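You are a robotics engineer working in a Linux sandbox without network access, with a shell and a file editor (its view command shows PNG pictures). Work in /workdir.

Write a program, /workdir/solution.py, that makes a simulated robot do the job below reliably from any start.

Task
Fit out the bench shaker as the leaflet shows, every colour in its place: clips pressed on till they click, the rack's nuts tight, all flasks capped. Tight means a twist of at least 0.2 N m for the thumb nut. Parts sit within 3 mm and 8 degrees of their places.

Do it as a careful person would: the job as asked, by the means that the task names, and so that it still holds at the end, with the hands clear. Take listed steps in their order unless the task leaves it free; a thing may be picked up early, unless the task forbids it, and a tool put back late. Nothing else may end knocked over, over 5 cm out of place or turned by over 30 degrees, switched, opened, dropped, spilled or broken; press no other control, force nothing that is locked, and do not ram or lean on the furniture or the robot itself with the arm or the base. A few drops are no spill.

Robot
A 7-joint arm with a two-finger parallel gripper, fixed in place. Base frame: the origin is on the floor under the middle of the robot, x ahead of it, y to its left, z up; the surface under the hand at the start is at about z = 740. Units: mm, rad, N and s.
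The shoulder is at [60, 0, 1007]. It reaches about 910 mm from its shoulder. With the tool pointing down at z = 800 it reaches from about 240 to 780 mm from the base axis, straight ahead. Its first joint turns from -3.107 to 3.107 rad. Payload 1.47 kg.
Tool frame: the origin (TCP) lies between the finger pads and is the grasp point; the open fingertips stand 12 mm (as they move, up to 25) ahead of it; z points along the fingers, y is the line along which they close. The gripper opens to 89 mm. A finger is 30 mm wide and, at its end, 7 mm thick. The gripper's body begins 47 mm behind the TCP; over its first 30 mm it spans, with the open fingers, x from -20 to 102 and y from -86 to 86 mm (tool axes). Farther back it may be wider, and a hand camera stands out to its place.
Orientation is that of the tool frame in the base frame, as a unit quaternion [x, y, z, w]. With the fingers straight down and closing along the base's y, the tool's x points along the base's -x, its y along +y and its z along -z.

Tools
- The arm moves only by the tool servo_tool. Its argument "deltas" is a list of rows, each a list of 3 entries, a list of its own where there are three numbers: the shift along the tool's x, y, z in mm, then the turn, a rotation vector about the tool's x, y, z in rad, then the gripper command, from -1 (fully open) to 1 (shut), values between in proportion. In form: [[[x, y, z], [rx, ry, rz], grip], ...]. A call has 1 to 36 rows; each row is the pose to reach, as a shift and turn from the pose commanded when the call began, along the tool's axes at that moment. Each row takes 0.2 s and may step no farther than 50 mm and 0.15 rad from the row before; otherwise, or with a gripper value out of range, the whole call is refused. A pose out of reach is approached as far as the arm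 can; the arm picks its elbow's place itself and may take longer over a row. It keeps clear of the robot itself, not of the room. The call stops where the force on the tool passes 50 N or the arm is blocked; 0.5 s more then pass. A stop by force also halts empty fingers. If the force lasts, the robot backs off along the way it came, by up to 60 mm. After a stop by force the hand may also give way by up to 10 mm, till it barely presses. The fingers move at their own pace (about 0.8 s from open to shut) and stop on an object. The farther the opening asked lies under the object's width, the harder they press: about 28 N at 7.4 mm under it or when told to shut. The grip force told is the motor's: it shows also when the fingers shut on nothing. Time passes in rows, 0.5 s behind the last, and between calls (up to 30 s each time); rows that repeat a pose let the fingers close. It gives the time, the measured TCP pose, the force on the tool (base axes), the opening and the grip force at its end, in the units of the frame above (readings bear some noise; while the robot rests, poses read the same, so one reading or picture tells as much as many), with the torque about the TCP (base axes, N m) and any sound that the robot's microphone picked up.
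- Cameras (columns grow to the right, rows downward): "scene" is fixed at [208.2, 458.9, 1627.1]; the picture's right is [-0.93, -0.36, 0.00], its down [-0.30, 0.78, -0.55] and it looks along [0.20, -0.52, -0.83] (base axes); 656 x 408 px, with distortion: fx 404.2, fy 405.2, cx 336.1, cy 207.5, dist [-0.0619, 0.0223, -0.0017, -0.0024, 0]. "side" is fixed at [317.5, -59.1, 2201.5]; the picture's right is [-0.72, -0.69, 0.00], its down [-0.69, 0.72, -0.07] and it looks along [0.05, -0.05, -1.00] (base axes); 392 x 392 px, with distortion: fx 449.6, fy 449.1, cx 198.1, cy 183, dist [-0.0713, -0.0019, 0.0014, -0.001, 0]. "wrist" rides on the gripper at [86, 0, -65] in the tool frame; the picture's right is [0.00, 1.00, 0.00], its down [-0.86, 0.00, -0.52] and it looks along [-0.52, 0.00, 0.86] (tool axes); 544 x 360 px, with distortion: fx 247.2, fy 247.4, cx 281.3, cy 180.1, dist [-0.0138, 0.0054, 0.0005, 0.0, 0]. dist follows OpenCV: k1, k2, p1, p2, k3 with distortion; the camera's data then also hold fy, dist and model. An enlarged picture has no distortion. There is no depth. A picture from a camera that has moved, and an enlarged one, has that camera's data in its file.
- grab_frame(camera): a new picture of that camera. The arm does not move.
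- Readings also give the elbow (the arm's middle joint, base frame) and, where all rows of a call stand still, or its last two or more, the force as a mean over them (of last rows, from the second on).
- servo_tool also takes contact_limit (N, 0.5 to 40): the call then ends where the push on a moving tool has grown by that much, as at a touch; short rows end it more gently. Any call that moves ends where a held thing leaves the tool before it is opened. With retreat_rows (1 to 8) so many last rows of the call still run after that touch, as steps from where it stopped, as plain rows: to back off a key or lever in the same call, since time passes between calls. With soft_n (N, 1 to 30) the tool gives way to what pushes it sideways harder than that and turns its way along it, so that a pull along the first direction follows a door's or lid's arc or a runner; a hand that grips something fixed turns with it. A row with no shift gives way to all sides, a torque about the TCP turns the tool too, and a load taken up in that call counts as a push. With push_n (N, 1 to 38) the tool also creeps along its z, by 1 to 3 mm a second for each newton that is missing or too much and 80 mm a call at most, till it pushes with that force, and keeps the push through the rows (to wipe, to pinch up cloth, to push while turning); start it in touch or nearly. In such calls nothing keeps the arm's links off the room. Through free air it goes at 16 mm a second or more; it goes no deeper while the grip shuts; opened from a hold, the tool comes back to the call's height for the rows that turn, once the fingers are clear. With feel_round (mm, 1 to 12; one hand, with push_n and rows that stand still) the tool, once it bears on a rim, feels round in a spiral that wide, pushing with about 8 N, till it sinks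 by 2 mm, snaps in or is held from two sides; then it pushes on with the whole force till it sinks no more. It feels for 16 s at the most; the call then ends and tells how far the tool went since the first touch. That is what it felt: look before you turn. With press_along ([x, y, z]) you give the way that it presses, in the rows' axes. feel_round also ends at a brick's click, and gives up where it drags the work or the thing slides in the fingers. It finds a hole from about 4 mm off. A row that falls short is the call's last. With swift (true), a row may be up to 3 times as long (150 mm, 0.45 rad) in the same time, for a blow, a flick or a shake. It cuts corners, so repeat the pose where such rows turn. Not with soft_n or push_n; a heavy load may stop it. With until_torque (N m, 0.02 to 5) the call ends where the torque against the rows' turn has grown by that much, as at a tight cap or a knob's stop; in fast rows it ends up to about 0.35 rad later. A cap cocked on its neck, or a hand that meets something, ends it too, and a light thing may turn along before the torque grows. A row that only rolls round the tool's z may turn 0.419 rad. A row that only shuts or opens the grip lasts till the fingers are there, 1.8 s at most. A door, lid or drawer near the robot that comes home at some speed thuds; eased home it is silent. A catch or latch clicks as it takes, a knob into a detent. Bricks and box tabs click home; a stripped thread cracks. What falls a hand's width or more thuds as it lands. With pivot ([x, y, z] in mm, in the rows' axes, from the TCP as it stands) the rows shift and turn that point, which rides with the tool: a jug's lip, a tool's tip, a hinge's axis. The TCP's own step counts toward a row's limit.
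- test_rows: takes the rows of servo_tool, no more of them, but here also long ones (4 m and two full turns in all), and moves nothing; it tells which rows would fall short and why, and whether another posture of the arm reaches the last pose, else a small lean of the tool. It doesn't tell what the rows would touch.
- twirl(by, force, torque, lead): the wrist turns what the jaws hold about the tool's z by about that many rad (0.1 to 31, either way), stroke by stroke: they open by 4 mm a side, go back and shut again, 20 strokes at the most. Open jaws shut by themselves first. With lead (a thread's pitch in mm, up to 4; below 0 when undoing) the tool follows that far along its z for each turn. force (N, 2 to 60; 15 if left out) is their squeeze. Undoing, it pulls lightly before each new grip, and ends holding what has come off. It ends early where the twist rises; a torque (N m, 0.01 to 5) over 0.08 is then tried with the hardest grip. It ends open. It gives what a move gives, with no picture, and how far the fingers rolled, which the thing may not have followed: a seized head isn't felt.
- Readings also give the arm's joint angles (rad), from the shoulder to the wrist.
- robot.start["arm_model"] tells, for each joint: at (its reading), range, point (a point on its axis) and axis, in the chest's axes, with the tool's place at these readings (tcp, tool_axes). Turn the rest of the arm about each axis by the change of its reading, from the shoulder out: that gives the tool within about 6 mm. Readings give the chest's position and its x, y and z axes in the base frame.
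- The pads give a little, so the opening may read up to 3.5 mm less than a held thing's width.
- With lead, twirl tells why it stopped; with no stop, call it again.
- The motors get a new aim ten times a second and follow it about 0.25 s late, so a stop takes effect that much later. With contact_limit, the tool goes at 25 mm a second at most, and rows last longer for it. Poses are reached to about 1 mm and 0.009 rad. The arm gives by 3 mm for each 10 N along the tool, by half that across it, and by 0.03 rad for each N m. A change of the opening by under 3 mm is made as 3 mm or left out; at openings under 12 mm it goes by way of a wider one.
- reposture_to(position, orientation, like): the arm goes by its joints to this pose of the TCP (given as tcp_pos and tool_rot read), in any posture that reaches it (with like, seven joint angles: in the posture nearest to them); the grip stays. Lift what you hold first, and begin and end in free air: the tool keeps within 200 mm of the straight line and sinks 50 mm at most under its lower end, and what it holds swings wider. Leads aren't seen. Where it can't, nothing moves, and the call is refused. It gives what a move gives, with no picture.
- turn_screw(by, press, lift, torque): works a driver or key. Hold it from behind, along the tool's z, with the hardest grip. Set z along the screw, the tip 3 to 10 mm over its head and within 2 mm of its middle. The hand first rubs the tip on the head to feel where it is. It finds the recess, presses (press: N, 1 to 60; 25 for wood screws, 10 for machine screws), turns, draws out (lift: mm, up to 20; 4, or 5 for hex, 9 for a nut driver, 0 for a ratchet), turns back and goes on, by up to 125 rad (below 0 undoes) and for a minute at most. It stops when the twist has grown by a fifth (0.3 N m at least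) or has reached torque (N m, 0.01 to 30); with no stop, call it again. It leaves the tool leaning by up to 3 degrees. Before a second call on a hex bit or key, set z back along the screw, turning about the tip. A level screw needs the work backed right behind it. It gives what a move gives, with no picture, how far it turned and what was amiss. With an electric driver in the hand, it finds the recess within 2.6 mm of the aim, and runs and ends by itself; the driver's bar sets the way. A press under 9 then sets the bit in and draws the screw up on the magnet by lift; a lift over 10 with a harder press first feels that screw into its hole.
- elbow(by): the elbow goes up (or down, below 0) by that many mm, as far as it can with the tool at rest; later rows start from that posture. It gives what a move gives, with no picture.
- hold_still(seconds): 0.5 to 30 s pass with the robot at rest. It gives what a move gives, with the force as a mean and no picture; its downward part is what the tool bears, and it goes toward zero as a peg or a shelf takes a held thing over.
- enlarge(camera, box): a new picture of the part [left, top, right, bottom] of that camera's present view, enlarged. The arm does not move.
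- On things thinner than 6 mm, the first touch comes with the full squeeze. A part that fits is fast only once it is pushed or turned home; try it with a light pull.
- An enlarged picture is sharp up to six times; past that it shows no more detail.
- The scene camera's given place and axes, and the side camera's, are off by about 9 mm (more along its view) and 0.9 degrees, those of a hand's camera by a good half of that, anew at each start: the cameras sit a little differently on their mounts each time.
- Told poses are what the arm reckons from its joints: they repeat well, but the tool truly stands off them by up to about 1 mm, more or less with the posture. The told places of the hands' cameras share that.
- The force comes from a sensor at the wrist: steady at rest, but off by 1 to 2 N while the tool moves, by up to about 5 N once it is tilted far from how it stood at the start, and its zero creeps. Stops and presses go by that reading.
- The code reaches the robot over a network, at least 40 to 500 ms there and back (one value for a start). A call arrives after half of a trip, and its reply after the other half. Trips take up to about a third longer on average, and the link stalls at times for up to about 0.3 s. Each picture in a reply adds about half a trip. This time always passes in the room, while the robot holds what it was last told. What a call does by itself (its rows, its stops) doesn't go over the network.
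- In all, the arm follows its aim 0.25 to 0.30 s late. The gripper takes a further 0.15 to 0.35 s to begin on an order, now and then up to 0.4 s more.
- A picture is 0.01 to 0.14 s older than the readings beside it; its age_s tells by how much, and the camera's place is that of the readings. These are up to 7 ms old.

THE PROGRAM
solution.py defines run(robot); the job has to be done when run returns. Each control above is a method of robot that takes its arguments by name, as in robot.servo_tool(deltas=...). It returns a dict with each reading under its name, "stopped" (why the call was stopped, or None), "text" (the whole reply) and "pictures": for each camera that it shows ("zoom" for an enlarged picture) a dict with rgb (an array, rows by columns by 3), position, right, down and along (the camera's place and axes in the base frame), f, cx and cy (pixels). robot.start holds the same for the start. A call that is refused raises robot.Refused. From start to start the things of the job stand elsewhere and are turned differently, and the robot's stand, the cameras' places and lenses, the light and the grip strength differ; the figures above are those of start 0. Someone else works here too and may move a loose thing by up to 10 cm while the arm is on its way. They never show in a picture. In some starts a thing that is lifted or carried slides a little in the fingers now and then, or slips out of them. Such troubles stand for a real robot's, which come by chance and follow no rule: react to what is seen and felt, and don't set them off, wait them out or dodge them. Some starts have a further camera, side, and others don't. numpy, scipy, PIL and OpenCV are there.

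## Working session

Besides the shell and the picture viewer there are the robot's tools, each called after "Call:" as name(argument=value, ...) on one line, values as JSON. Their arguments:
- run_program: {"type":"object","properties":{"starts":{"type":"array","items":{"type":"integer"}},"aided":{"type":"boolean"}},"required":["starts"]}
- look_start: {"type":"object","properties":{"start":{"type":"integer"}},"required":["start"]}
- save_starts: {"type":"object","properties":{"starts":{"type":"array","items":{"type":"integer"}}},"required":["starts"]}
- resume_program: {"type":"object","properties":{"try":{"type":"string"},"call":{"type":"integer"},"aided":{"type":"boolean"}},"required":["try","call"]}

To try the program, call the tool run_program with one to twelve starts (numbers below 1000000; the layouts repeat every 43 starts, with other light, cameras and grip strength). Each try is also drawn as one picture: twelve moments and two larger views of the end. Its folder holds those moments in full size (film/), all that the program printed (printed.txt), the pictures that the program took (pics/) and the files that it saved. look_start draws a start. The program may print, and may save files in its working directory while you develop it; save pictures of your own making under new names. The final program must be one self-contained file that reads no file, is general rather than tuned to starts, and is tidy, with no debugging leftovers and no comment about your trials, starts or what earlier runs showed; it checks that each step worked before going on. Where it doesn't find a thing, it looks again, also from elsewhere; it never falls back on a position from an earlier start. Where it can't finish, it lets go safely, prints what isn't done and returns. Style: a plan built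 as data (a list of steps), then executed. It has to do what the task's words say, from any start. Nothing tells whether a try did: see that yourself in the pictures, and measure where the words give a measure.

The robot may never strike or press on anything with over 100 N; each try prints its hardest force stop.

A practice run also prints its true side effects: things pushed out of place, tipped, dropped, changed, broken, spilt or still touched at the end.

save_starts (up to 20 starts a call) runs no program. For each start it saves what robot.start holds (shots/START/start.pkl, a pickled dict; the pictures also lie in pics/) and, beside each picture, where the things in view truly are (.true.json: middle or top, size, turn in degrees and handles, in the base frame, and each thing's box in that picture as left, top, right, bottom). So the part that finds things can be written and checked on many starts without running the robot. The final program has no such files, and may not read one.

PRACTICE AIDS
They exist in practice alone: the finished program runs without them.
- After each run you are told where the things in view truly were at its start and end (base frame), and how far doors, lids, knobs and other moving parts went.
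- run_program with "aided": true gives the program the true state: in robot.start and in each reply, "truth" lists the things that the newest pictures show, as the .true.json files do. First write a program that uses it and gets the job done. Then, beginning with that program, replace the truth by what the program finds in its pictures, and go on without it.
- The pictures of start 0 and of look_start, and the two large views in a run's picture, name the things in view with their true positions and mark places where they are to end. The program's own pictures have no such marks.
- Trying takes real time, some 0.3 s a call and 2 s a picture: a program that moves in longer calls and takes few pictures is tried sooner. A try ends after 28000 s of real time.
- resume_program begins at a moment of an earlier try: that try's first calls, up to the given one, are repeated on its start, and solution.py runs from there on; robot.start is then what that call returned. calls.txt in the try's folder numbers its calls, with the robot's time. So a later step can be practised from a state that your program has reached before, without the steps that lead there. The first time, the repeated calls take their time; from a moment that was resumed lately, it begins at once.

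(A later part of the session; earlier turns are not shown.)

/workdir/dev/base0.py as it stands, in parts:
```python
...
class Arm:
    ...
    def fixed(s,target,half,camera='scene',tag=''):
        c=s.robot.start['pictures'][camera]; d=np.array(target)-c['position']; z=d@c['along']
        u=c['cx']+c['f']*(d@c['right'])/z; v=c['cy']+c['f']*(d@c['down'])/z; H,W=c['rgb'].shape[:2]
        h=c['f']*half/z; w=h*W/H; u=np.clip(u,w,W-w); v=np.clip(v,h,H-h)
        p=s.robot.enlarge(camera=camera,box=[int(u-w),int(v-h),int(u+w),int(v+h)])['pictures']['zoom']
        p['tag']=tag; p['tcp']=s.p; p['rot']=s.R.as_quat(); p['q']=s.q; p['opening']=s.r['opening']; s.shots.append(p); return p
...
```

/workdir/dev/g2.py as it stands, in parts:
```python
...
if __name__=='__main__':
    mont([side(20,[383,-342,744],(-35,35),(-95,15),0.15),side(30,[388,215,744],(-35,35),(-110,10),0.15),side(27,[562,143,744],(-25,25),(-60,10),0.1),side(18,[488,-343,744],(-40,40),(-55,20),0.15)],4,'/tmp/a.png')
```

```bash
cd /workdir; cat > dev/src/10_geometry.py <<'E'
"""Fits out the bench shaker as its leaflet shows.

The hand camera finds the shaker, reads the leaflet and locates every part by
fitting edge models to its pictures.  The job is then built as a list of steps
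and executed; each step looks before it grips, looks again before it puts down,
and checks its result.  Units are mm, rad, N and s; poses are 4 x 4 matrices.
"""
import itertools
from dataclasses import dataclass, field

import cv2
import numpy as np
from scipy.ndimage import gaussian_filter1d, maximum_filter
from scipy.optimize import linear_sum_assignment
from scipy.spatial.transform import Rotation

deg = np.radians
inv = np.linalg.inv
norm = np.linalg.norm


class Trouble(Exception):
    """A step has not worked."""


# ------------------------------------------------------------------ geometry

def pose(at=(0, 0, 0), turn=(0, 0, 0)):
    matrix = np.eye(4)
    matrix[:3, :3] = Rotation.from_rotvec(turn).as_matrix()
    matrix[:3, 3] = at
    return matrix


def shift(x=0.0, y=0.0, z=0.0):
    return pose((x, y, z))


def spin(angle):
    return pose(turn=(0, 0, angle))


def carry(frame, points):
    return np.asarray(points, float) @ frame[:3, :3].T + frame[:3, 3]


def turn_of(frame):
    return Rotation.from_matrix(frame[:3, :3]).as_rotvec()


def yaw_of(frame):
    """The heading of a frame, read from its y axis so that a lean about it does not matter."""
    return np.arctan2(-frame[0, 1], frame[1, 1])


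def tilt_of(frame):
    return np.arccos(np.clip(frame[2, 2], -1, 1))


def heading(angle):
    return np.array([np.cos(angle), np.sin(angle), 0.0])


def wrapped(angle, period=2 * np.pi):
    return (angle + period / 2) % period - period / 2


def block(x, y, z):
    """A box from its three ranges, as centre, half sizes and a flag for 'round'."""
    spans = np.array([x, y, z], float)
    return [*spans.mean(1), *np.ptp(spans, axis=1) / 2, 0]


def drum(radius, z, x=0.0, y=0.0):
    """A cylinder along z, in the same form as a block."""
    return [x, y, np.mean(z), radius, radius, np.ptp(z) / 2, 1]


class Solids:
    """Blocks and drums placed in the room, for clearance and for lines of sight."""

    def __init__(self, placed):
        pairs = [(frame, solid) for frame, solids in placed for solid in solids]
        self.axes = np.concatenate([frame[:3, :3] for frame, _ in pairs], axis=1)
        self.origin = np.array([carry(frame, solid[:3]) @ frame[:3, :3] for frame, solid in pairs])
        self.half = np.array([solid[3:6] for _, solid in pairs])
        self.round = np.array([bool(solid[6]) for _, solid in pairs])

    def local(self, points):
        return (points @ self.axes).reshape(len(points), -1, 3) - self.origin

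    def distance(self, points):
        """The least distance from any of the points to any solid; below 0 inside."""
        local = self.local(points)
        out = np.abs(local) - self.half
        boxy = np.maximum(np.hypot(out[..., 0].clip(0), out[..., 1].clip(0)) - 1e-9, 0) \
            + np.maximum(out[..., 0], out[..., 1]).clip(None, 0)
        side = np.where(self.round, np.hypot(local[..., 0], local[..., 1]) - self.half[:, 0], boxy)
        return (np.hypot(side.clip(0), out[..., 2].clip(0)) + np.maximum(side, out[..., 2]).clip(None, 0)).min()

    def hide(self, points, eye):
        """Which of the points the solids hide from the eye."""
        start = self.local(points)
        step = self.local(eye[None]) - start + 1e-9
        half = np.maximum(self.half - 0.3, 0.05)
        cuts = np.stack([(-half - start) / step, (half - start) / step])
        enter, leave = cuts.min(0).max(-1), cuts.max(0).min(-1)
        speed = (step[..., :2] ** 2).sum(-1)
        middle = -(start[..., :2] * step[..., :2]).sum(-1) / speed
        spread = middle ** 2 - ((start[..., :2] ** 2).sum(-1) - half[:, 0] ** 2) / speed
        spread = np.where(self.round, np.sqrt(spread.clip(0)), np.inf)
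        enter, leave = np.maximum(enter, middle - spread), np.minimum(leave, middle + spread)
        return (np.maximum(enter, 0) < np.minimum(leave, 1)).any(1)


E
cat > dev/src/20_shapes.py <<'E'
# ------------------------------------------------------------------ shapes
# An edge is cut into pieces of five points each.  A part's frame stands in the
# middle of its foot, z up; the shaker's lies in the middle of the platform's
# top, x to the back and y to the left.

def piece_steps(pieces):
    return (np.arange(pieces * 5) + 0.5).reshape(pieces, 5, 1) / (pieces * 5)


def rim(radius, z, x=0.0, y=0.0):
    angle = 2 * np.pi * piece_steps(int(np.clip(radius * 1.6, 8, 28)))
    return np.concatenate([x + radius * np.cos(angle), y + radius * np.sin(angle), z + 0 * angle], axis=-1)


def line(start, end, piece=6.0):
    start, end = np.array(start, float), np.array(end, float)
    return start + (end - start) * piece_steps(max(int(norm(end - start) / piece), 1))


def outline(half_x, half_y, z, piece=6.0):
    corners = [(half_x, half_y, z), (-half_x, half_y, z), (-half_x, -half_y, z), (half_x, -half_y, z)]
    return [line(corners[k - 1], corners[k], piece) for k in range(4)]


@dataclass
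class Shape:
    name: str
    solids: list                    # what the hand must keep clear of, and what blocks the view
    tops: list                      # level edges that show from above
    others: list = ()               # further edges, seen from some sides
    walls: list = ()                # round walls (radius, z, radius, z, x, y), whose outlines show
    paint: np.ndarray = None        # points that bear the thing's colour
    period: float = 0.0             # the least turn that leaves it unchanged; 0 if it is round

    def edges(self, eye):
        """All edges, with the outlines of the walls as seen from the eye (given in this frame)."""
        found = [*self.tops, *self.others]
        for r0, z0, r1, z1, x, y in self.walls:
            away = eye[:2] - (x, y)
            cosine = (r0 + (r1 - r0) / (z1 - z0) * (eye[2] - z0)) / max(norm(away), 1e-6)
            if abs(cosine) < 0.9:
                for side in (-1, 1):
                    out = heading(np.arctan2(away[1], away[0]) + side * np.arccos(cosine))
                    found.append(line(out * r0 + (x, y, z0), out * r1 + (x, y, z1), 4.0))
        return np.concatenate(found)

    def bounds(self):
        solids = np.array(self.solids)
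        return (solids[:, :3] - solids[:, 3:6]).min(0), (solids[:, :3] + solids[:, 3:6]).max(0)


SNAP_STUDS = [(-42.0, y) for y in (117.0, 39.0, -39.0, -117.0)]
THREADED_STUDS = [(52.0, y) for y in (93.0, -93.0)]
SOCKETS = [56.0, 28.0, 0.0, -28.0, -56.0]
TRAY_DEPTH = 70.0                   # of the trays' floors under the platform
QUARTERS = [spin(k * np.pi / 2) for k in range(4)]


def make_shapes(d):
  return dict(
    SHAKER=Shape(
    'shaker',
    solids=[block((-d.hu, d.hu), (-d.hv, d.hv), (-d.thick, 0)), block((-100, 100), (-140, 140), (-74, -20)),
            *[drum(5, (0, d.sh), x, y) for x, y in SNAP_STUDS], *[drum(4, (0, d.th), x, y) for x, y in THREADED_STUDS]],
    tops=outline(d.hu, d.hv, 0, 9.0),
    others=[*outline(d.hu, d.hv, -d.thick, 9.0),
            *[rim(r, z, x+d.su, y*d.sv) for x, y in SNAP_STUDS for r, z in ((5, d.sh-1.5), (5, 0))],
            *[rim(r, z, x+d.tu, y*d.tv) for x, y in THREADED_STUDS for r, z in ((4, d.th-1.1), (4, 0))]],
    walls=[(4, 2, 4, 20, x+d.tu, y*d.tv) for x, y in THREADED_STUDS],
    paint=rim(30, 0)[:, 0], period=2 * np.pi),
    RACK=Shape(
    'rack',
    solids=[block((-d.rl, d.rl), (-d.rw, d.rw), (0, d.rb)), block((-69, 69), (-d.rp, d.rp), (0, d.rph)),
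            *[drum(d.so, (0, d.rh), x) for x in SOCKETS]],
    tops=[*outline(d.rl, d.rw, d.rb), *[rim(d.hr, d.rb, x) for x in (-93, 93)],
          *[rim(r, d.rh, x) for x in SOCKETS for r in (d.so, d.si)]],
    others=outline(d.rl, d.rw, 0),
    paint=np.concatenate([rim(11.6, 33, x)[::3, 0] for x in SOCKETS]), period=np.pi),
    NUT=Shape(
    'nut', solids=[drum(d.nr, (d.nz0, d.nz1)), drum(d.ni, (0, 43)), drum(d.ns, (0, 28))][::2]+[drum(d.ni,(30,43))],
    tops=[rim(d.ni, 43), rim(d.nr, d.nz1)], others=[rim(d.nr, d.nz0), rim(d.ns, d.nf)],
    walls=[(d.nr, 29, d.nr, 41, 0, 0), (d.ns, 2, d.ns, 26, 0, 0)], paint=rim(7, 43)[:, 0]),
    CLIP=Shape(
    'clip', solids=[drum(d.cr, (0, d.ch)), *[block(*spans, (0, d.cz)) for side in (-1, 1)
                                           for spans in [((side * 26.4, side * 27.6), (-8, 8))][:1]],
                    *[block((-8, 8), (side * 26.4, side * 27.6), (0, d.cz)) for side in (-1, 1)]],
    tops=[rim(d.cr, d.ch), rim(d.co, d.ch),
          *[carry(q, line((r, -7.5, z), (r, 7.5, z), 3.0)) for q in QUARTERS for r, z in ((d.t0, d.z0), (d.t1, d.z1))]],
    others=[rim(d.cr, d.cf)], paint=rim(15, 7)[:, 0], period=np.pi / 2),
    TUBE=Shape(
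    'tube', solids=[drum(d.ur, (d.uz0, d.uz1)), drum(d.ui, (80, 100)), drum(d.ug, (0, 80))],
    tops=[rim(d.ui, 100), rim(d.ur, d.uz1)], others=[rim(d.ur, d.uz0)],
    walls=[(d.ur, 77, d.ur, 98, 0, 0), (d.ug, 36, d.ug, 74, 0, 0)],
    paint=np.concatenate([rim(9.5, z)[:, 0] for z in (82, 88, 94)])),
    FLASK=Shape(
    'flask', solids=[drum(d.fr, (0, d.fz)), drum(22, (0, 17)), drum(d.b0, (0, d.bz0)), drum(d.b1, (0, d.bz1)), drum(d.pr, (0, d.pz1)), drum(d.pi,(0,d.pz))],
    tops=[rim(d.pi, d.pz), rim(d.pr, d.pz1), rim(d.b1, d.bz1)], others=[rim(d.b0, d.bz0), rim(d.fr, d.fz), rim(d.pr,d.pz0)],
    walls=[(d.b0, d.bz0, d.b1, d.bz1, 0, 0), (d.pr, 68, d.pr, 79, 0, 0)],
    paint=rim((d.b0+d.b1)/2+.3, (d.bz0+d.bz1)/2)[:, 0]),
    CAP=Shape(
    'cap', solids=[drum(d.kr, (0, d.kz)), drum(d.ki, (0, d.kh))],
    tops=[rim(d.ki, d.kh), rim(d.kr, d.kz)], others=[rim(d.kr, d.kf)],
    walls=[(d.kr, 1, d.kr, 23, 0, 0)],
    paint=np.concatenate([rim(14.5, z)[:, 0] for z in (10, 18)] + [rim(8, 25)[:, 0]])))


from types import SimpleNamespace
DIMS = dict(hu=85., hv=155., thick=4., sh=7., th=23., su=0., sv=1., tu=0., tv=1.,
            rl=106., rw=17., rb=4.5, rp=15., rph=30., so=13.4, si=9.8, rh=33., hr=4.75,
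            nr=12.8, ni=11.4, nz0=28., nz1=41.6, ns=8., nf=0.,
            cr=28.2, ch=7., co=5.5, cz=24., t0=28.6, z0=27.2, t1=29.7, z1=26.8, cf=0.,
            ur=9.5, ui=8.5, uz0=76., uz1=99., ug=8.,
            fr=25.5, fz=3., b0=19., bz0=28., b1=14., bz1=44., pr=9.5, pi=8.5, pz=80., pz1=79., pz0=66.,
            kr=14.5, ki=13.2, kz=23.7, kh=25., kf=0.)
globals().update(make_shapes(SimpleNamespace(**DIMS)))


def tip_ahead(opening):
    """How far the fingertips stand ahead of the TCP."""
    return np.sqrt(55.0 ** 2 - (opening / 2 - 8.9) ** 2) - 30.0


def hand_solids(opening):
    """The hand in the tool frame: fingers, links, body, camera and wrist."""
    tip, inner = tip_ahead(opening), opening / 2
    fingers = []
    for side in (-1, 1):
        fingers += [block((-15, 15), (side * inner, side * (inner + 7)), (tip - 12, tip)),
                    block((-15, 15), (side * inner, side * (inner + 14)), (tip - 45, tip - 12)),
                    block((-16, 16), (side * inner, side * (inner + 32)), (tip - 62, tip - 42)),
                    block((-12, 12), (side * 20, side * (53 + 0.42 * opening)), (tip - 90, tip - 60))]
    return fingers + [block((-20, 65), (-50, 50), (-80, -47)), block((65, 102), (-30, 30), (-110, -47)),
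                      block((-58, 60), (-55, 55), (-260, -77))]


E
cat > dev/src/30_vision.py <<'E'
# ------------------------------------------------------------------ pictures

def sample(image, pixels):
    """The image's values at pixel positions of any shape."""
    flat = pixels.reshape(-1, 2).astype(np.float32)
    grid = np.concatenate([flat, np.zeros((-len(flat) % 1024, 2), np.float32)]).reshape(-1, 1024, 2)
    values = cv2.remap(image, grid, None, cv2.INTER_LINEAR).reshape(-1, image.shape[2])
    return values[:len(flat)].reshape(*pixels.shape[:-1], -1)


def edge_field(image, blur):
    """Per pixel the edge's direction as a double angle; its length nears 1 on clear edges of any contrast."""
    smooth = cv2.GaussianBlur(image, (0, 0), blur)
    gx, gy = (cv2.Sobel(smooth, cv2.CV_32F, *order, scale=1 / 8) for order in ((1, 0), (0, 1)))
    xx, yy, xy = ((a * b).mean(-1) for a, b in ((gx, gx), (gy, gy), (gx, gy)))
    floor = max(6 * np.median(xx + yy), 0.05)
    return np.dstack([xx - yy, 2 * xy]) / (xx + yy + floor)[..., None], np.sqrt(floor)


def normals_of(pixels):
    """The unit normals at the points of edge pieces in a picture."""
    along = np.gradient(pixels, axis=-2)
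    along /= norm(along, axis=-1, keepdims=True) + 1e-9
    return np.stack([along[..., 1], -along[..., 0]], axis=-1)


def double_angle(normals):
    return np.stack([normals[..., 0] ** 2 - normals[..., 1] ** 2, 2 * normals[..., 0] * normals[..., 1]], axis=-1)


class View:
    """A picture of the hand camera with the poses of camera and tool."""

    def __init__(self, picture, tool, opening, mount_error):
        self.rgb = picture['rgb'].astype(np.float32)
        self.focal, self.centre = picture['f'], np.array([picture['cx'], picture['cy']])
        axes = Rotation.from_matrix(np.transpose([picture[key] for key in ('right', 'down', 'along')]))
        self.camera = pose(picture['position'], axes.as_rotvec()) @ mount_error
        self.tool = tool
        self.hand = (tool, hand_solids(opening)[:8])
        self.fields = {}

    @property
    def eye(self):
        return self.camera[:3, 3]

    def project(self, points):
        local = (points - self.eye) @ self.camera[:3, :3]
        return self.centre + self.focal * local[..., :2] / local[..., 2:].clip(1.0)

    def scale(self, point):
        """Pixels per mm at a point."""
        return self.focal / max((point - self.eye) @ self.camera[:3, 2], 1.0)

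    def shows(self, points, obstacles):
        pixels = self.project(points)
        framed = ((pixels > 3) & (pixels < np.array(self.rgb.shape[1::-1]) - 4)).all(1)
        return framed & ~Solids([self.hand, *obstacles]).hide(points, self.eye)

    def field(self, blur):
        if blur not in self.fields:
            self.fields[blur] = edge_field(self.rgb, blur)
        return self.fields[blur]


@dataclass(eq=False)
class Thing:
    shape: Shape
    pose: np.ndarray
    colour: str = ''
    quality: float = 0.0            # how well its edges agreed with the last pictures, up to 1

    @property
    def at(self):
        return self.pose[:3, 3]

    @property
    def body(self):
        return self.pose, self.shape.solids

    def __str__(self):
        return f'{self.colour} {self.shape.name}'.strip()


def visible_edges(thing, view, obstacles):
    """The thing's edge pieces that the view should show, in the thing's frame."""
    edges = thing.shape.edges(carry(inv(thing.pose), view.eye))
    ends = carry(thing.pose, edges[:, ::4]).reshape(-1, 3)
    return edges[view.shows(ends, [thing.body, *obstacles]).reshape(-1, 2).all(1)]


def agreement(thing, view, edges, poses, blur):
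    """For each of the poses, how well each edge piece lies on an edge of the picture."""
    wanted = double_angle(normals_of(view.project(carry(thing.pose, edges))))[:, 1:4:2]
    points = np.einsum('kij,npj->knpi', poses[:, :3, :3], edges[:, 1:4:2], optimize=True) + poses[:, None, None, :3, 3]
    return (sample(view.field(blur)[0], view.project(points)) * wanted).sum(-1).mean(-1)


def edge_equations(view, points, tolerance):
    """Looks across each edge piece for the picture's edge.

    Returns by how many pixels it lies off, a weight, the piece's middle, and
    the pixels gained for each mm by which the piece moves.
    """
    pixels = view.project(points)
    normals = normals_of(pixels)
    steps = np.arange(-np.ceil(2.5 * tolerance) - 3, np.ceil(2.5 * tolerance) + 3.1, 0.5)
    profile = sample(view.rgb, pixels[:, :, None] + normals[:, :, None] * steps[:, None]).mean(1)
    slope = 2 * np.sqrt((gaussian_filter1d(profile, 1.8, axis=1, order=1, mode='nearest') ** 2).mean(-1))
    before, here, after = slope[:, :-2], slope[:, 1:-1], slope[:, 2:]
    offsets = steps[1:-1] + 0.25 * (before - after) / np.minimum(before - 2 * here + after, -1e-9)
    peak = (here > before) & (here >= after)
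    strength = here ** 2 / (here ** 2 + view.field(1.2)[1] ** 2)
    merit = np.where(peak, strength * np.exp(-0.5 * (np.where(peak, offsets, 0) / tolerance) ** 2), 0)
    best = np.arange(len(points)), merit.argmax(1)
    middle, normal = points[:, 2], normals[:, 2]
    local = (middle - view.eye) @ view.camera[:3, :3]
    depth = local[:, 2:]
    gain = np.hstack([normal, -(normal * local[:, :2]).sum(1, keepdims=True) / depth]) * view.focal / depth
    return np.where(peak[best], offsets[best], 0), merit[best], middle, gain @ view.camera[:3, :3].T


def motion_gain(frame, points, gain):
    """Pixels gained for a shift and a turn of the points in the given frame."""
    return np.hstack([gain @ frame[:3, :3], np.cross(points - frame[:3, 3], gain) @ frame[:3, :3]])


def try_offsets(thing, views, obstacles, frame, offsets, step):
    """Moves the thing by that one of the offsets (shift and turn in the frame) that suits the views best."""
    moves = np.tile(np.eye(4), (len(offsets), 1, 1))
    moves[:, :3, :3], moves[:, :3, 3] = Rotation.from_rotvec(offsets[:, 3:]).as_matrix(), offsets[:, :3]
    poses = frame @ moves @ inv(frame) @ thing.pose
    score = -1e-6 * norm(offsets, axis=1)
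    for view in views:
        edges = visible_edges(thing, view, obstacles)
        if len(edges):
            blur = max(round(0.5 * step * view.scale(thing.at), 1), 1.2)
            score = score + agreement(thing, view, edges, poses, blur).sum(1)
    thing.pose = poses[score.argmax()]


def grid(*ranges):
    """All combinations of six (extent, step) ranges about zero; 0 stands for no range."""
    axes = [np.arange(-round(r[0] / r[1]), round(r[0] / r[1]) + 1) * r[1] if r else [0.0] for r in ranges]
    return np.stack(np.meshgrid(*axes), axis=-1).reshape(-1, 6)


def refine(thing, views, obstacles, spread, frame=None, tolerances=(1.2, 0.8, 0.5, 0.35, 0.25, 0.25)):
    """Fits the thing's pose to the views; `spread` tells how far it may shift and turn in the frame."""
    frame = thing.pose if frame is None else frame
    spread = np.maximum(spread, 1e-6)
    seat, change = inv(frame) @ thing.pose, np.zeros(6)
    seen = [(view, edges) for view in views if len(edges := visible_edges(thing, view, obstacles))]
    for tolerance in tolerances:
        normal, pull = np.diag(spread ** -2.0), -change / spread ** 2
        for view, edges in seen:
            scale = view.scale(thing.at)
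            offset, weight, points, gain = edge_equations(view, carry(thing.pose, edges), max(tolerance * scale, 0.8))
            gain = motion_gain(frame @ pose(change[:3]), points, gain)
            weight = weight / (0.4 ** 2 + (0.2 * scale) ** 2)
            normal, pull = normal + gain.T @ (gain * weight[:, None]), pull + gain.T @ (offset * weight)
        change = change + np.linalg.solve(normal, pull)
        thing.pose = frame @ pose(change[:3], change[3:]) @ seat
    scores = [agreement(thing, view, edges, thing.pose[None], 1.2)[0] for view, edges in seen]
    thing.quality = float(np.concatenate([np.zeros(6), *scores]).mean())


def calibrate(shaker, views):
    """Fits the shaker and the error of the camera's mount together; corrects the views and returns that error."""
    error = np.eye(4)
    for view in views:
        alone = Thing(SHAKER, shaker.pose)
        try_offsets(alone, [view], [], alone.pose, grid((15, 1.5), (15, 1.5), (12, 3), 0, 0, (0.03, 0.015)), 2.0)
        refine(alone, [view], [], [5, 5, 5, 0.01, 0.01, 0.02], tolerances=(2.5, 1.5, 1.0))
        view.shaker = alone.pose
    spread = np.array([20, 20, 10, 1e-6, 1e-6, 0.1, 7, 7, 7, 0.012, 0.012, 0.012])
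    for tolerance in (None, None, 2.0, 1.2, 0.8, 0.8, 0.8):
        normal = np.diag(spread ** -2.0)
        pull = -np.r_[np.zeros(6), error[:3, 3], turn_of(error)] / spread ** 2
        for view in views:
            edges = visible_edges(shaker, view, [])
            offset, weight, points, gain = edge_equations(view, carry(shaker.pose, edges), tolerance or 1.0)
            if tolerance is None:
                pixels = view.project(carry(shaker.pose, edges))
                seen = (view.project(carry(view.shaker @ inv(view.shaker), carry(view.shaker, edges))) - pixels)
                offset, weight = (seen * normals_of(pixels)).sum(-1)[:, 2], np.ones(len(edges))
            gain = np.hstack([motion_gain(shaker.pose, points, gain), -motion_gain(view.camera, points, gain)])
            weight = weight / 0.4 ** 2
            own, own_pull = gain.T @ (gain * weight[:, None]), gain.T @ (offset * weight)
            # The arm's own error in this view takes up its share.
            share = own[:, 6:] @ inv(own[6:, 6:] + np.diag(np.array([0.3] * 3 + [0.0012] * 3) ** -2.0))
            normal, pull = normal + own - share @ own[6:], pull + own_pull - share @ own_pull[6:]
        change = np.linalg.solve(normal, pull)
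        shaker.pose = shaker.pose @ pose(change[:3], change[3:6])
        error = error @ pose(change[6:9], change[9:])
        for view in views:
            view.camera = view.camera @ pose(change[6:9], change[9:])
    return error


def search(shape, views, obstacles, centre, extent, cell, count):
    """The likeliest upright poses of a shape whose foot is level with `centre`, within `extent` of it."""
    steps = np.arange(-round(extent / cell), round(extent / cell) + 1) * cell
    ground = np.stack([*np.meshgrid(steps, steps), np.zeros((len(steps),) * 2)], axis=-1) + centre
    tops = np.concatenate(shape.tops)
    levels = (tops[:, 0, 2] / 3).round()
    reach = norm(tops[..., :2], axis=-1).max()
    size = int(reach / cell) + 2
    yaws = np.arange(0, min(shape.period, np.pi), 2.5 * cell / reach) if shape.period else [0.0]
    scores = np.zeros((len(yaws), len(steps), len(steps)), np.float32)
    for level in np.unique(levels):
        edges = tops[levels == level]
        plan_field = 0
        for view in views:
            blurred = cv2.GaussianBlur(view.rgb, (0, 0), max(0.4 * cell * view.scale(centre), 0.5))
            pixels = view.project(ground + (0, 0, edges[..., 2].mean()))
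            framed = ((pixels > 4) & (pixels < np.array(view.rgb.shape[1::-1]) - 5)).all(-1)
            if framed.any():
                plan = cv2.remap(blurred, pixels.astype(np.float32), None, cv2.INTER_LINEAR, None, cv2.BORDER_REFLECT)
                plan_field = plan_field + edge_field(plan, 0.9)[0] * framed[..., None].astype(np.float32)
        if np.isscalar(plan_field):
            return []
        for score, yaw in zip(scores, yaws):
            flat = carry(spin(yaw), edges)[..., :2] / cell
            kernel = np.zeros((2 * size + 1, 2 * size + 1, 2), np.float32)
            column, row = (flat.reshape(-1, 2).round().astype(int) + size).T
            np.add.at(kernel, (row, column), double_angle(normals_of(flat)).reshape(-1, 2))
            for k in range(2):
                score += cv2.filter2D(plan_field[..., k], -1, kernel[..., k], borderType=cv2.BORDER_CONSTANT)
    best = scores.max(0)
    rows, columns = np.nonzero(best == maximum_filter(best, int(14 / cell) | 1))
    order = np.argsort(-best[rows, columns])[:count]
    return [pose(ground[row, column], (0, 0, yaws[scores[:, row, column].argmax()]))
            for row, column in zip(rows[order], columns[order])]


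def colour_of(thing, views, obstacles):
    """The median colour of the thing's painted points."""
    points = carry(thing.pose, thing.shape.paint)
    seen = [sample(view.rgb, view.project(points))[view.shows(points, [thing.body, *obstacles])] for view in views]
    seen = np.concatenate(seen)
    return np.median(seen, axis=0) if len(seen) else np.zeros(3)


E
cat > dev/lib.py <<'E'
import glob,pickle,sys,numpy as np,cv2,time
np.set_printoptions(suppress=True,linewidth=200,precision=3)
exec(''.join(open(f).read() for f in sorted(glob.glob('/workdir/dev/src/*.py'))),globals())
TOLD=pose((86.4,-.58,-64.4)); TOLD[:3,:3]=np.array([[0,1,0],[-.8564,0,-.5163],[-.5163,0,.8564]]).T
def oldview(p,err=np.eye(4),opening=88.8):
    p=dict(p)
    if p.get('dist') is not None:
        K=np.array([[p['f'],0,p['cx']],[0,p['fy'],p['cy']],[0,0,1]]); K2=K.copy(); K2[1,1]=p['f']
        m=cv2.initUndistortRectifyMap(K,np.array(p['dist']),None,K2,p['rgb'].shape[1::-1],cv2.CV_32FC1)
        p['rgb']=cv2.remap(p['rgb'],*m,cv2.INTER_CUBIC,None,cv2.BORDER_REPLICATE)
    v=View(p,np.eye(4),p.get('opening',opening),np.eye(4)); v.tool=v.camera@inv(TOLD); v.hand=(v.tool,v.hand[1]); v.camera=v.camera@err; v.tag=p.get('tag','')
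    return v
def overlay(view,things,obstacles=(),sc=2,gam=.7,crop=None,text=''):
    im=(255*(view.rgb[:,:,::-1].clip(0,255)/255)**gam).astype(np.uint8)
    im=cv2.resize(im,None,fx=sc,fy=sc,interpolation=cv2.INTER_CUBIC)
    allp=[]
    for t in things:
        e=visible_edges(t,view,[o for o in obstacles if o[0] is not t.pose])
        if not len(e): continue
        px=(view.project(carry(t.pose,e))+.5)*sc-.5; allp.append(px.reshape(-1,2))
        for q in px[:,2]: cv2.circle(im,tuple((q*16).round().astype(int).tolist()),14,(0,0,255) if t.shape.name not in('cap','flask') else (255,0,255),-1,cv2.LINE_AA,4)
    if crop and allp:
        a=np.concatenate(allp); lo=(a.min(0)-crop).clip(0).astype(int); hi=(a.max(0)+crop).astype(int); im=im[lo[1]:hi[1],lo[0]:hi[0]]
    if view.camera[2,1]>0: im=im[::-1,::-1]
    im=im.copy(); cv2.putText(im,text,(3,14),0,.5,(0,255,255),1)
    return im
def mont(ims,cols,f='/tmp/a.png',cell=None):
    if cell: ims=[cv2.resize(i,None,fx=min(cell[0]/i.shape[1],cell[1]/i.shape[0]),fy=min(cell[0]/i.shape[1],cell[1]/i.shape[0]),interpolation=cv2.INTER_AREA) for i in ims]
    h=max(i.shape[0] for i in ims); w=max(i.shape[1] for i in ims)
    M=np.zeros(((len(ims)+cols-1)//cols*h,cols*w,3),np.uint8)
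    for k,i in enumerate(ims): M[k//cols*h:k//cols*h+i.shape[0],k%cols*w:k%cols*w+i.shape[1]]=i
    cv2.imwrite(f,M)
E
cat > /tmp/t1.py <<'E'
import sys; sys.path.insert(0,'/workdir/dev')
from lib import *
ims=[]; out={}
for s in (26,10,3,15):
    sh=pickle.load(open(f'runs/010_start{s}/shots.pkl','rb'))
    C,yb=sh[0]['bench']; t=time.time()
    v=oldview(sh[0])
    cands=search(SHAKER,[v],[],np.array([480,100,814.]),480,3.0,8)
    res=[]
    for c in cands:
        if c[:2,0]@c[:2,3]<0: c=c@spin(np.pi)
        th=Thing(SHAKER,c); refine(th,[v],[],[10,10,10,.01,.01,.1],tolerances=(5,3,2,1.5,1))
        res.append(th)
    print(s,C,np.degrees(yb),[(np.round(r.at).tolist(),round(np.degrees(yaw_of(r.pose))),round(r.quality,2)) for r in res],time.time()-t)
    sk=max(res,key=lambda r:r.quality); sk.pose=pose(sk.at,(0,0,yaw_of(sk.pose)))
    vs=[oldview(p) for p in sh[1:7]]; t=time.time()
    e=calibrate(sk,vs); print('  cal',sk.at,np.degrees(yaw_of(sk.pose)),e[:3,3],turn_of(e)*1000,time.time()-t)
    for v in vs:
        a=Thing(SHAKER,sk.pose); refine(a,[v],[],[2,2,0,0,0,.02]); print('    ',a.at-sk.at,round(a.quality,2),end='')
    print(); out[s]=(sk.pose,e)
    if s==10: ims=[overlay(v,[sk],sc=1.6) for v in vs]
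pickle.dump(out,open('/tmp/cals.pkl','wb'))
mont(ims,2)
E
python3 /tmp/t1.py
```

```text
26 [608.165 325.688] 45.0 [([596.0, 317.0, 817.0], 45, 0.67), ([438.0, 159.0, 814.0], 45, 0.46), ([475.0, 194.0, 815.0], 45, 0.22), ([459.0, 181.0, 815.0], 45, 0.23), ([418.0, 178.0, 815.0], 45, 0.36), ([780.0, 488.0, 809.0], -41, 0.33), ([577.0, 300.0, 818.0], 45, 0.42), ([365.0, 430.0, 814.0], 135, 0.42)] 0.948061466217041
  cal [607.406 324.872 815.876] 44.87660855346561 [ 5.035 -0.023 -4.134] [-13.101 -10.201   7.524] 6.085554122924805
     [1.115 0.673 0.   ] 0.76     [0.043 0.486 0.   ] 0.87     [ 0.187 -0.108  0.   ] 0.85     [ 1.543 -0.702  0.   ] 0.75     [ 1.04  -0.069  0.   ] 0.67     [0.667 1.015 0.   ] 0.75
10 [ 506. -210.] 0.0 [([507.0, -200.0, 822.0], -1, 0.56), ([508.0, -183.0, 818.0], 1, 0.43), ([509.0, -166.0, 815.0], 2, 0.41), ([779.0, 25.0, 817.0], -80, 0.52), ([453.0, 51.0, 809.0], 90, 0.24), ([440.0, 126.0, 813.0], 92, 0.27), ([774.0, 24.0, 815.0], -80, 0.45), ([405.0, 54.0, 800.0], 90, 0.24)] 0.8724236488342285
  cal [ 509.579 -199.48   810.331] -0.012348123132282245 [ 4.975 -9.649 14.381] [-31.566  -3.246   9.51 ] 5.608462572097778
     [ 1.751  1.059 -0.   ] 0.7     [-0.816 -0.85   0.   ] 0.74     [ 0.997  0.23  -0.   ] 0.46     [ 1.078  0.9   -0.   ] 0.41     [ 0.993 -1.537  0.   ] 0.53     [ 0.522 -0.161  0.   ] 0.56
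3 [471.165 463.688] 45.0 [([323.0, 273.0, 818.0], 46, 0.47), ([460.0, 469.0, 808.0], 46, 0.76), ([360.0, 330.0, 807.0], 46, 0.25), ([351.0, 302.0, 823.0], 46, 0.28), ([439.0, 447.0, 810.0], 46, 0.5), ([341.0, 292.0, 823.0], 46, 0.28), ([642.0, 208.0, 811.0], 47, 0.25), ([491.0, 109.0, 819.0], 45, 0.38)] 0.8797473907470703
  cal [466.307 467.151 810.869] 46.90930556802778 [-3.164  6.987 -9.819] [  6.371  -7.836 -24.934] 5.027937173843384
     [-0.206  1.494 -0.   ] 0.56     [ 0.411 -0.39  -0.   ] 0.49     [-0.237 -0.527  0.   ] 0.54     [-0.748 -0.16   0.   ] 0.37     [ 0.403 -0.642  0.   ] 0.25     [-0.564 -1.04   0.   ] 0.58
15 [ 560. -200.] 0.0 [([554.0, -200.0, 818.0], 1, 0.71), ([552.0, -179.0, 822.0], 0, 0.47), ([554.0, -162.0, 818.0], 0, 0.44), ([490.0, 62.0, 813.0], 90, 0.23), ([552.0, -125.0, 822.0], 2, 0.3), ([558.0, -101.0, 808.0], 2, 0.29), ([486.0, 136.0, 813.0], 90, 0.23), ([557.0, -263.0, 816.0], 0, 0.39)] 0.8939855098724365
  cal [ 560.135 -201.137  808.669] -1.1663419409152824 [-5.865  0.545 14.703] [ -8.908 -10.439  37.309] 5.75006628036499
     [0.563 0.181 0.   ] 0.47     [0.628 0.307 0.   ] 0.54     [ 0.704 -0.777  0.   ] 0.37     [-0.824 -0.595 -0.   ] 0.42     [ 0.5   -0.065  0.   ] 0.33     [-0.523 -0.051 -0.   ] 0.47
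```

View /tmp/a.png

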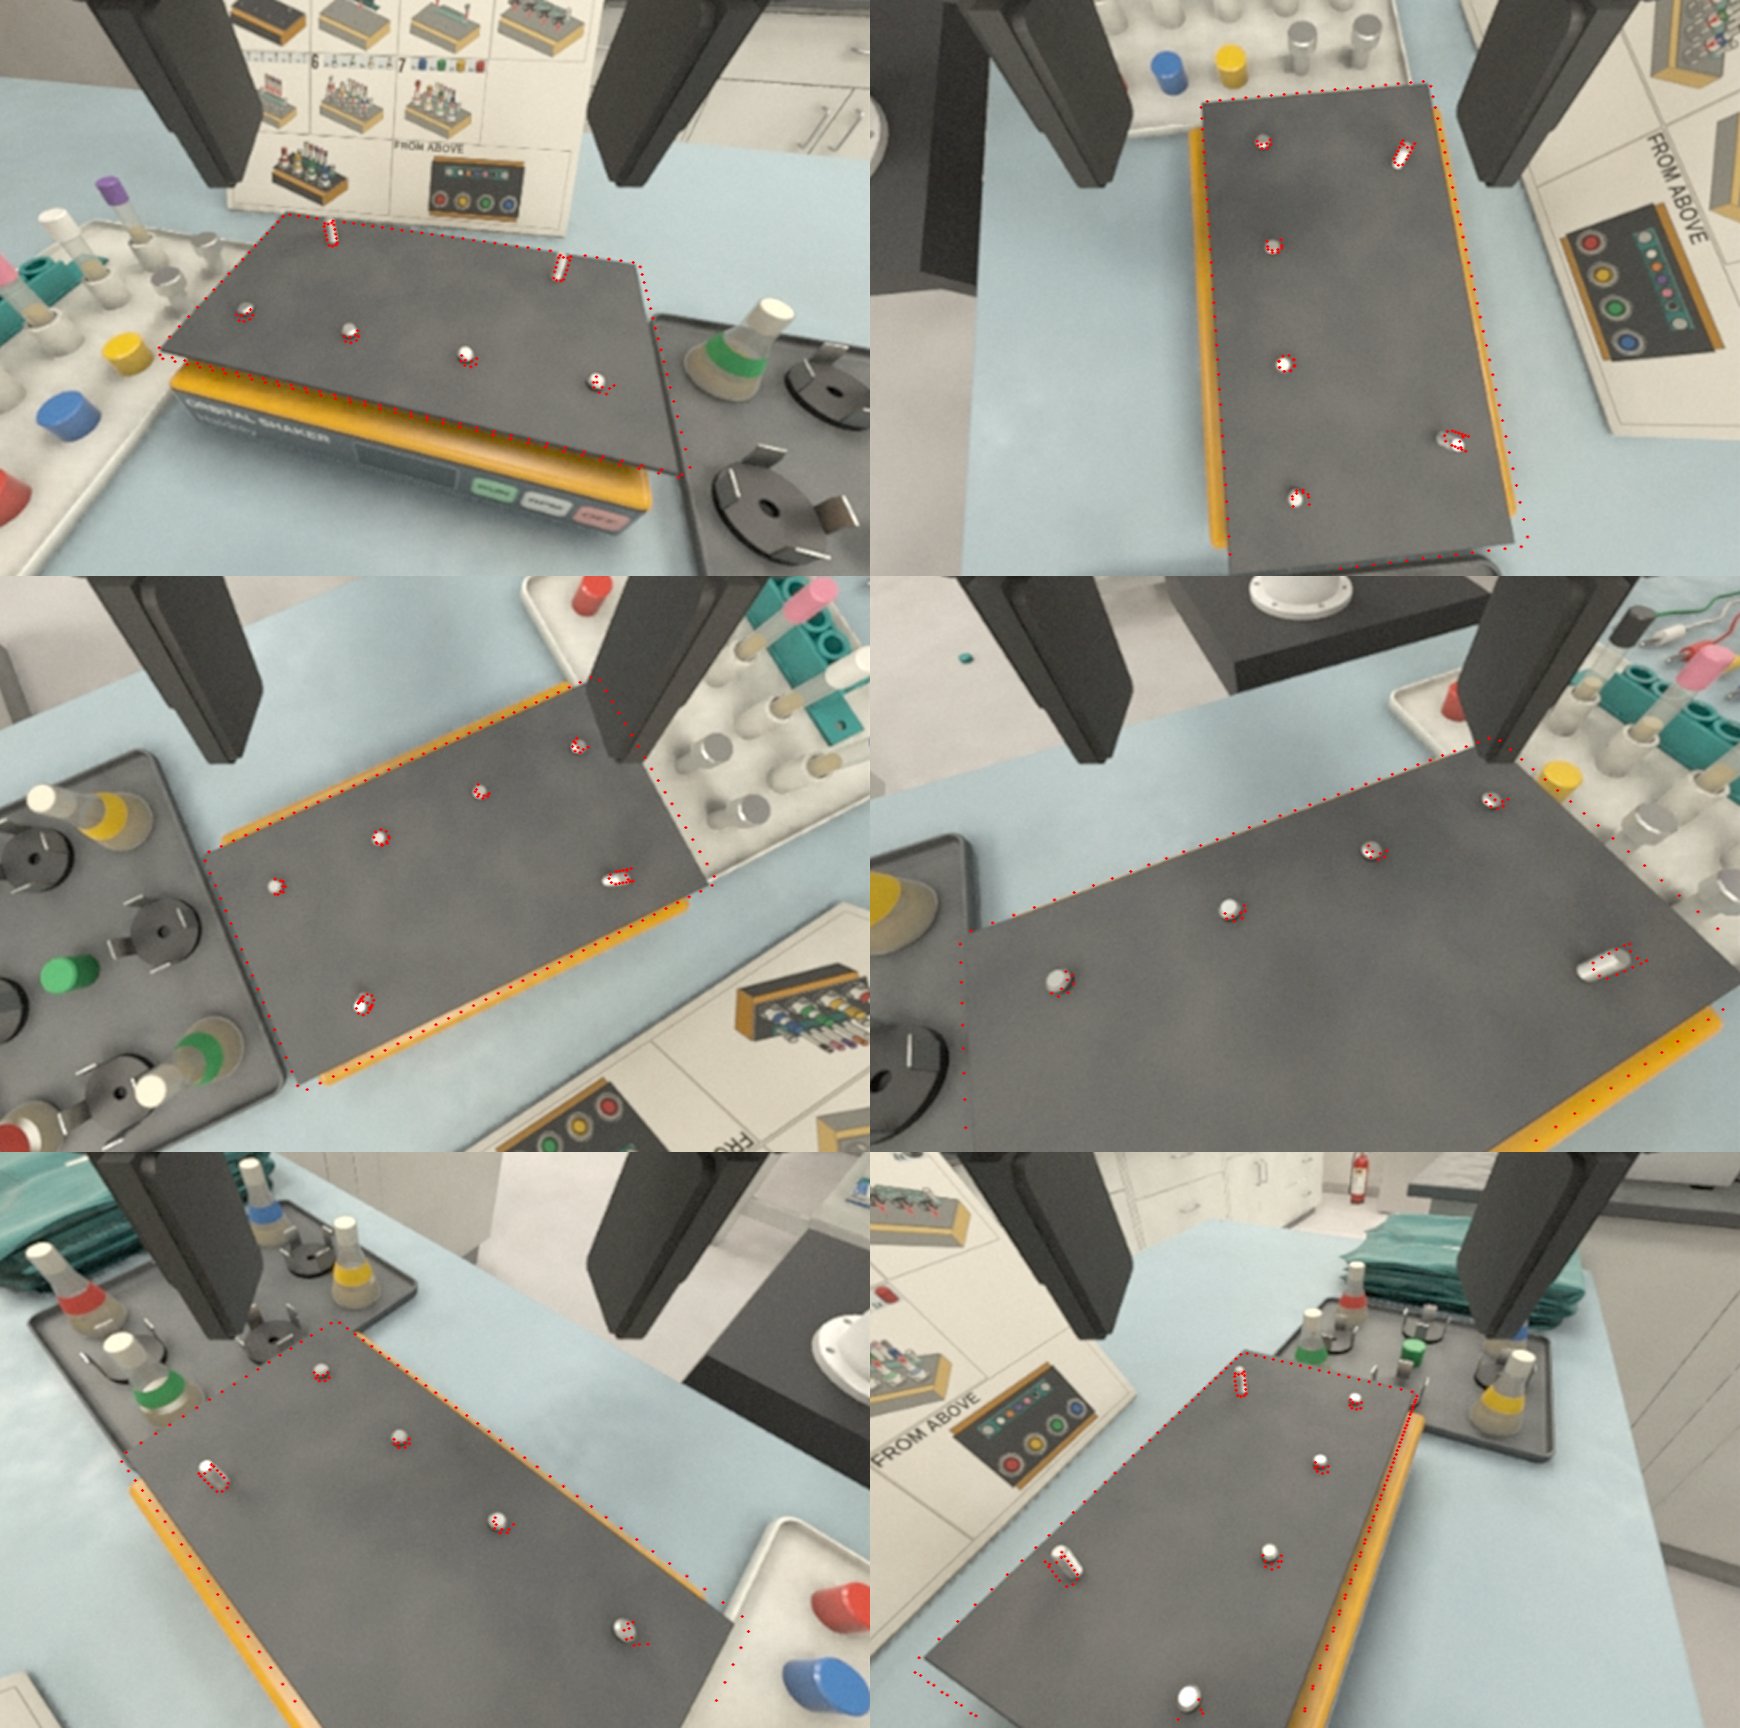

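```bash
cd /workdir; cat > /tmp/t2.py <<'E'
import sys; sys.path.insert(0,'/workdir/dev')
from lib import *
ims=[]
for s,at,y in ((10,(507,-200,814),0),(3,(460,469,814),46)):
    sh=pickle.load(open(f'runs/010_start{s}/shots.pkl','rb'))
    vs=[oldview(p) for p in sh[1:7]]
    for view in vs:
        alone=Thing(SHAKER,pose(at,(0,0,deg(y))))
        try_offsets(alone, [view], [], alone.pose, grid((21, 1.5), (21, 1.5), (15, 3), 0, 0, (0.03, 0.015)), 2.0)
        a=alone.at.copy()
        refine(alone, [view], [], [5, 5, 5, 0.01, 0.01, 0.02], tolerances=(2.5, 1.5, 1.0,.7,.5))
        print(a,alone.at,turn_of(alone.pose),alone.quality)
        if s==10: ims.append(overlay(view,[alone],sc=1.6))
mont(ims,2)
E
python3 /tmp/t2.py
```

```text
[ 505.5 -204.5  817. ] [ 505.46  -204.133  817.661] [0.001 0.012 0.004] 0.7487838149446058
[ 511.5 -201.5  820. ] [ 511.87  -202.011  819.8  ] [-0.003  0.012  0.001] 0.8874964336388356
[ 511.5 -198.5  820. ] [ 510.748 -198.28   819.568] [-0.002 -0.013  0.001] 0.8448027738946684
[ 513. -200.  820.] [ 513.231 -198.73   819.486] [-0.004 -0.008  0.004] 0.7331752637345985
[ 510.  -195.5  820. ] [ 510.026 -195.95   819.452] [ 0.006 -0.006 -0.002] 0.7377784601072703
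[ 505.5 -197.   817. ] [ 504.501 -197.028  818.095] [ 0.004  0.011 -0.002] 0.6967809918677155
[462.121 469.037 805.   ] [461.403 468.509 805.404] [0.005 0.009 0.803] 0.7564112135298827
[466.474 462.748 805.   ] [466.999 462.467 805.641] [-0.002  0.02   0.795] 0.8438515579106909
[470.642 467.064 805.   ] [470.785 466.492 806.348] [ 0.001 -0.001  0.795] 0.8043498506369431
[468.558 464.906 805.   ] [468.316 464.715 805.244] [ 0.002 -0.001  0.795] 0.7729687244266715
[468.484 469.148 805.   ] [468.444 468.589 804.629] [-0.006 -0.007  0.796] 0.7508018144435327
[466.326 471.232 805.   ] [466.298 469.933 806.952] [-0.005  0.019  0.801] 0.6842492831979035
```

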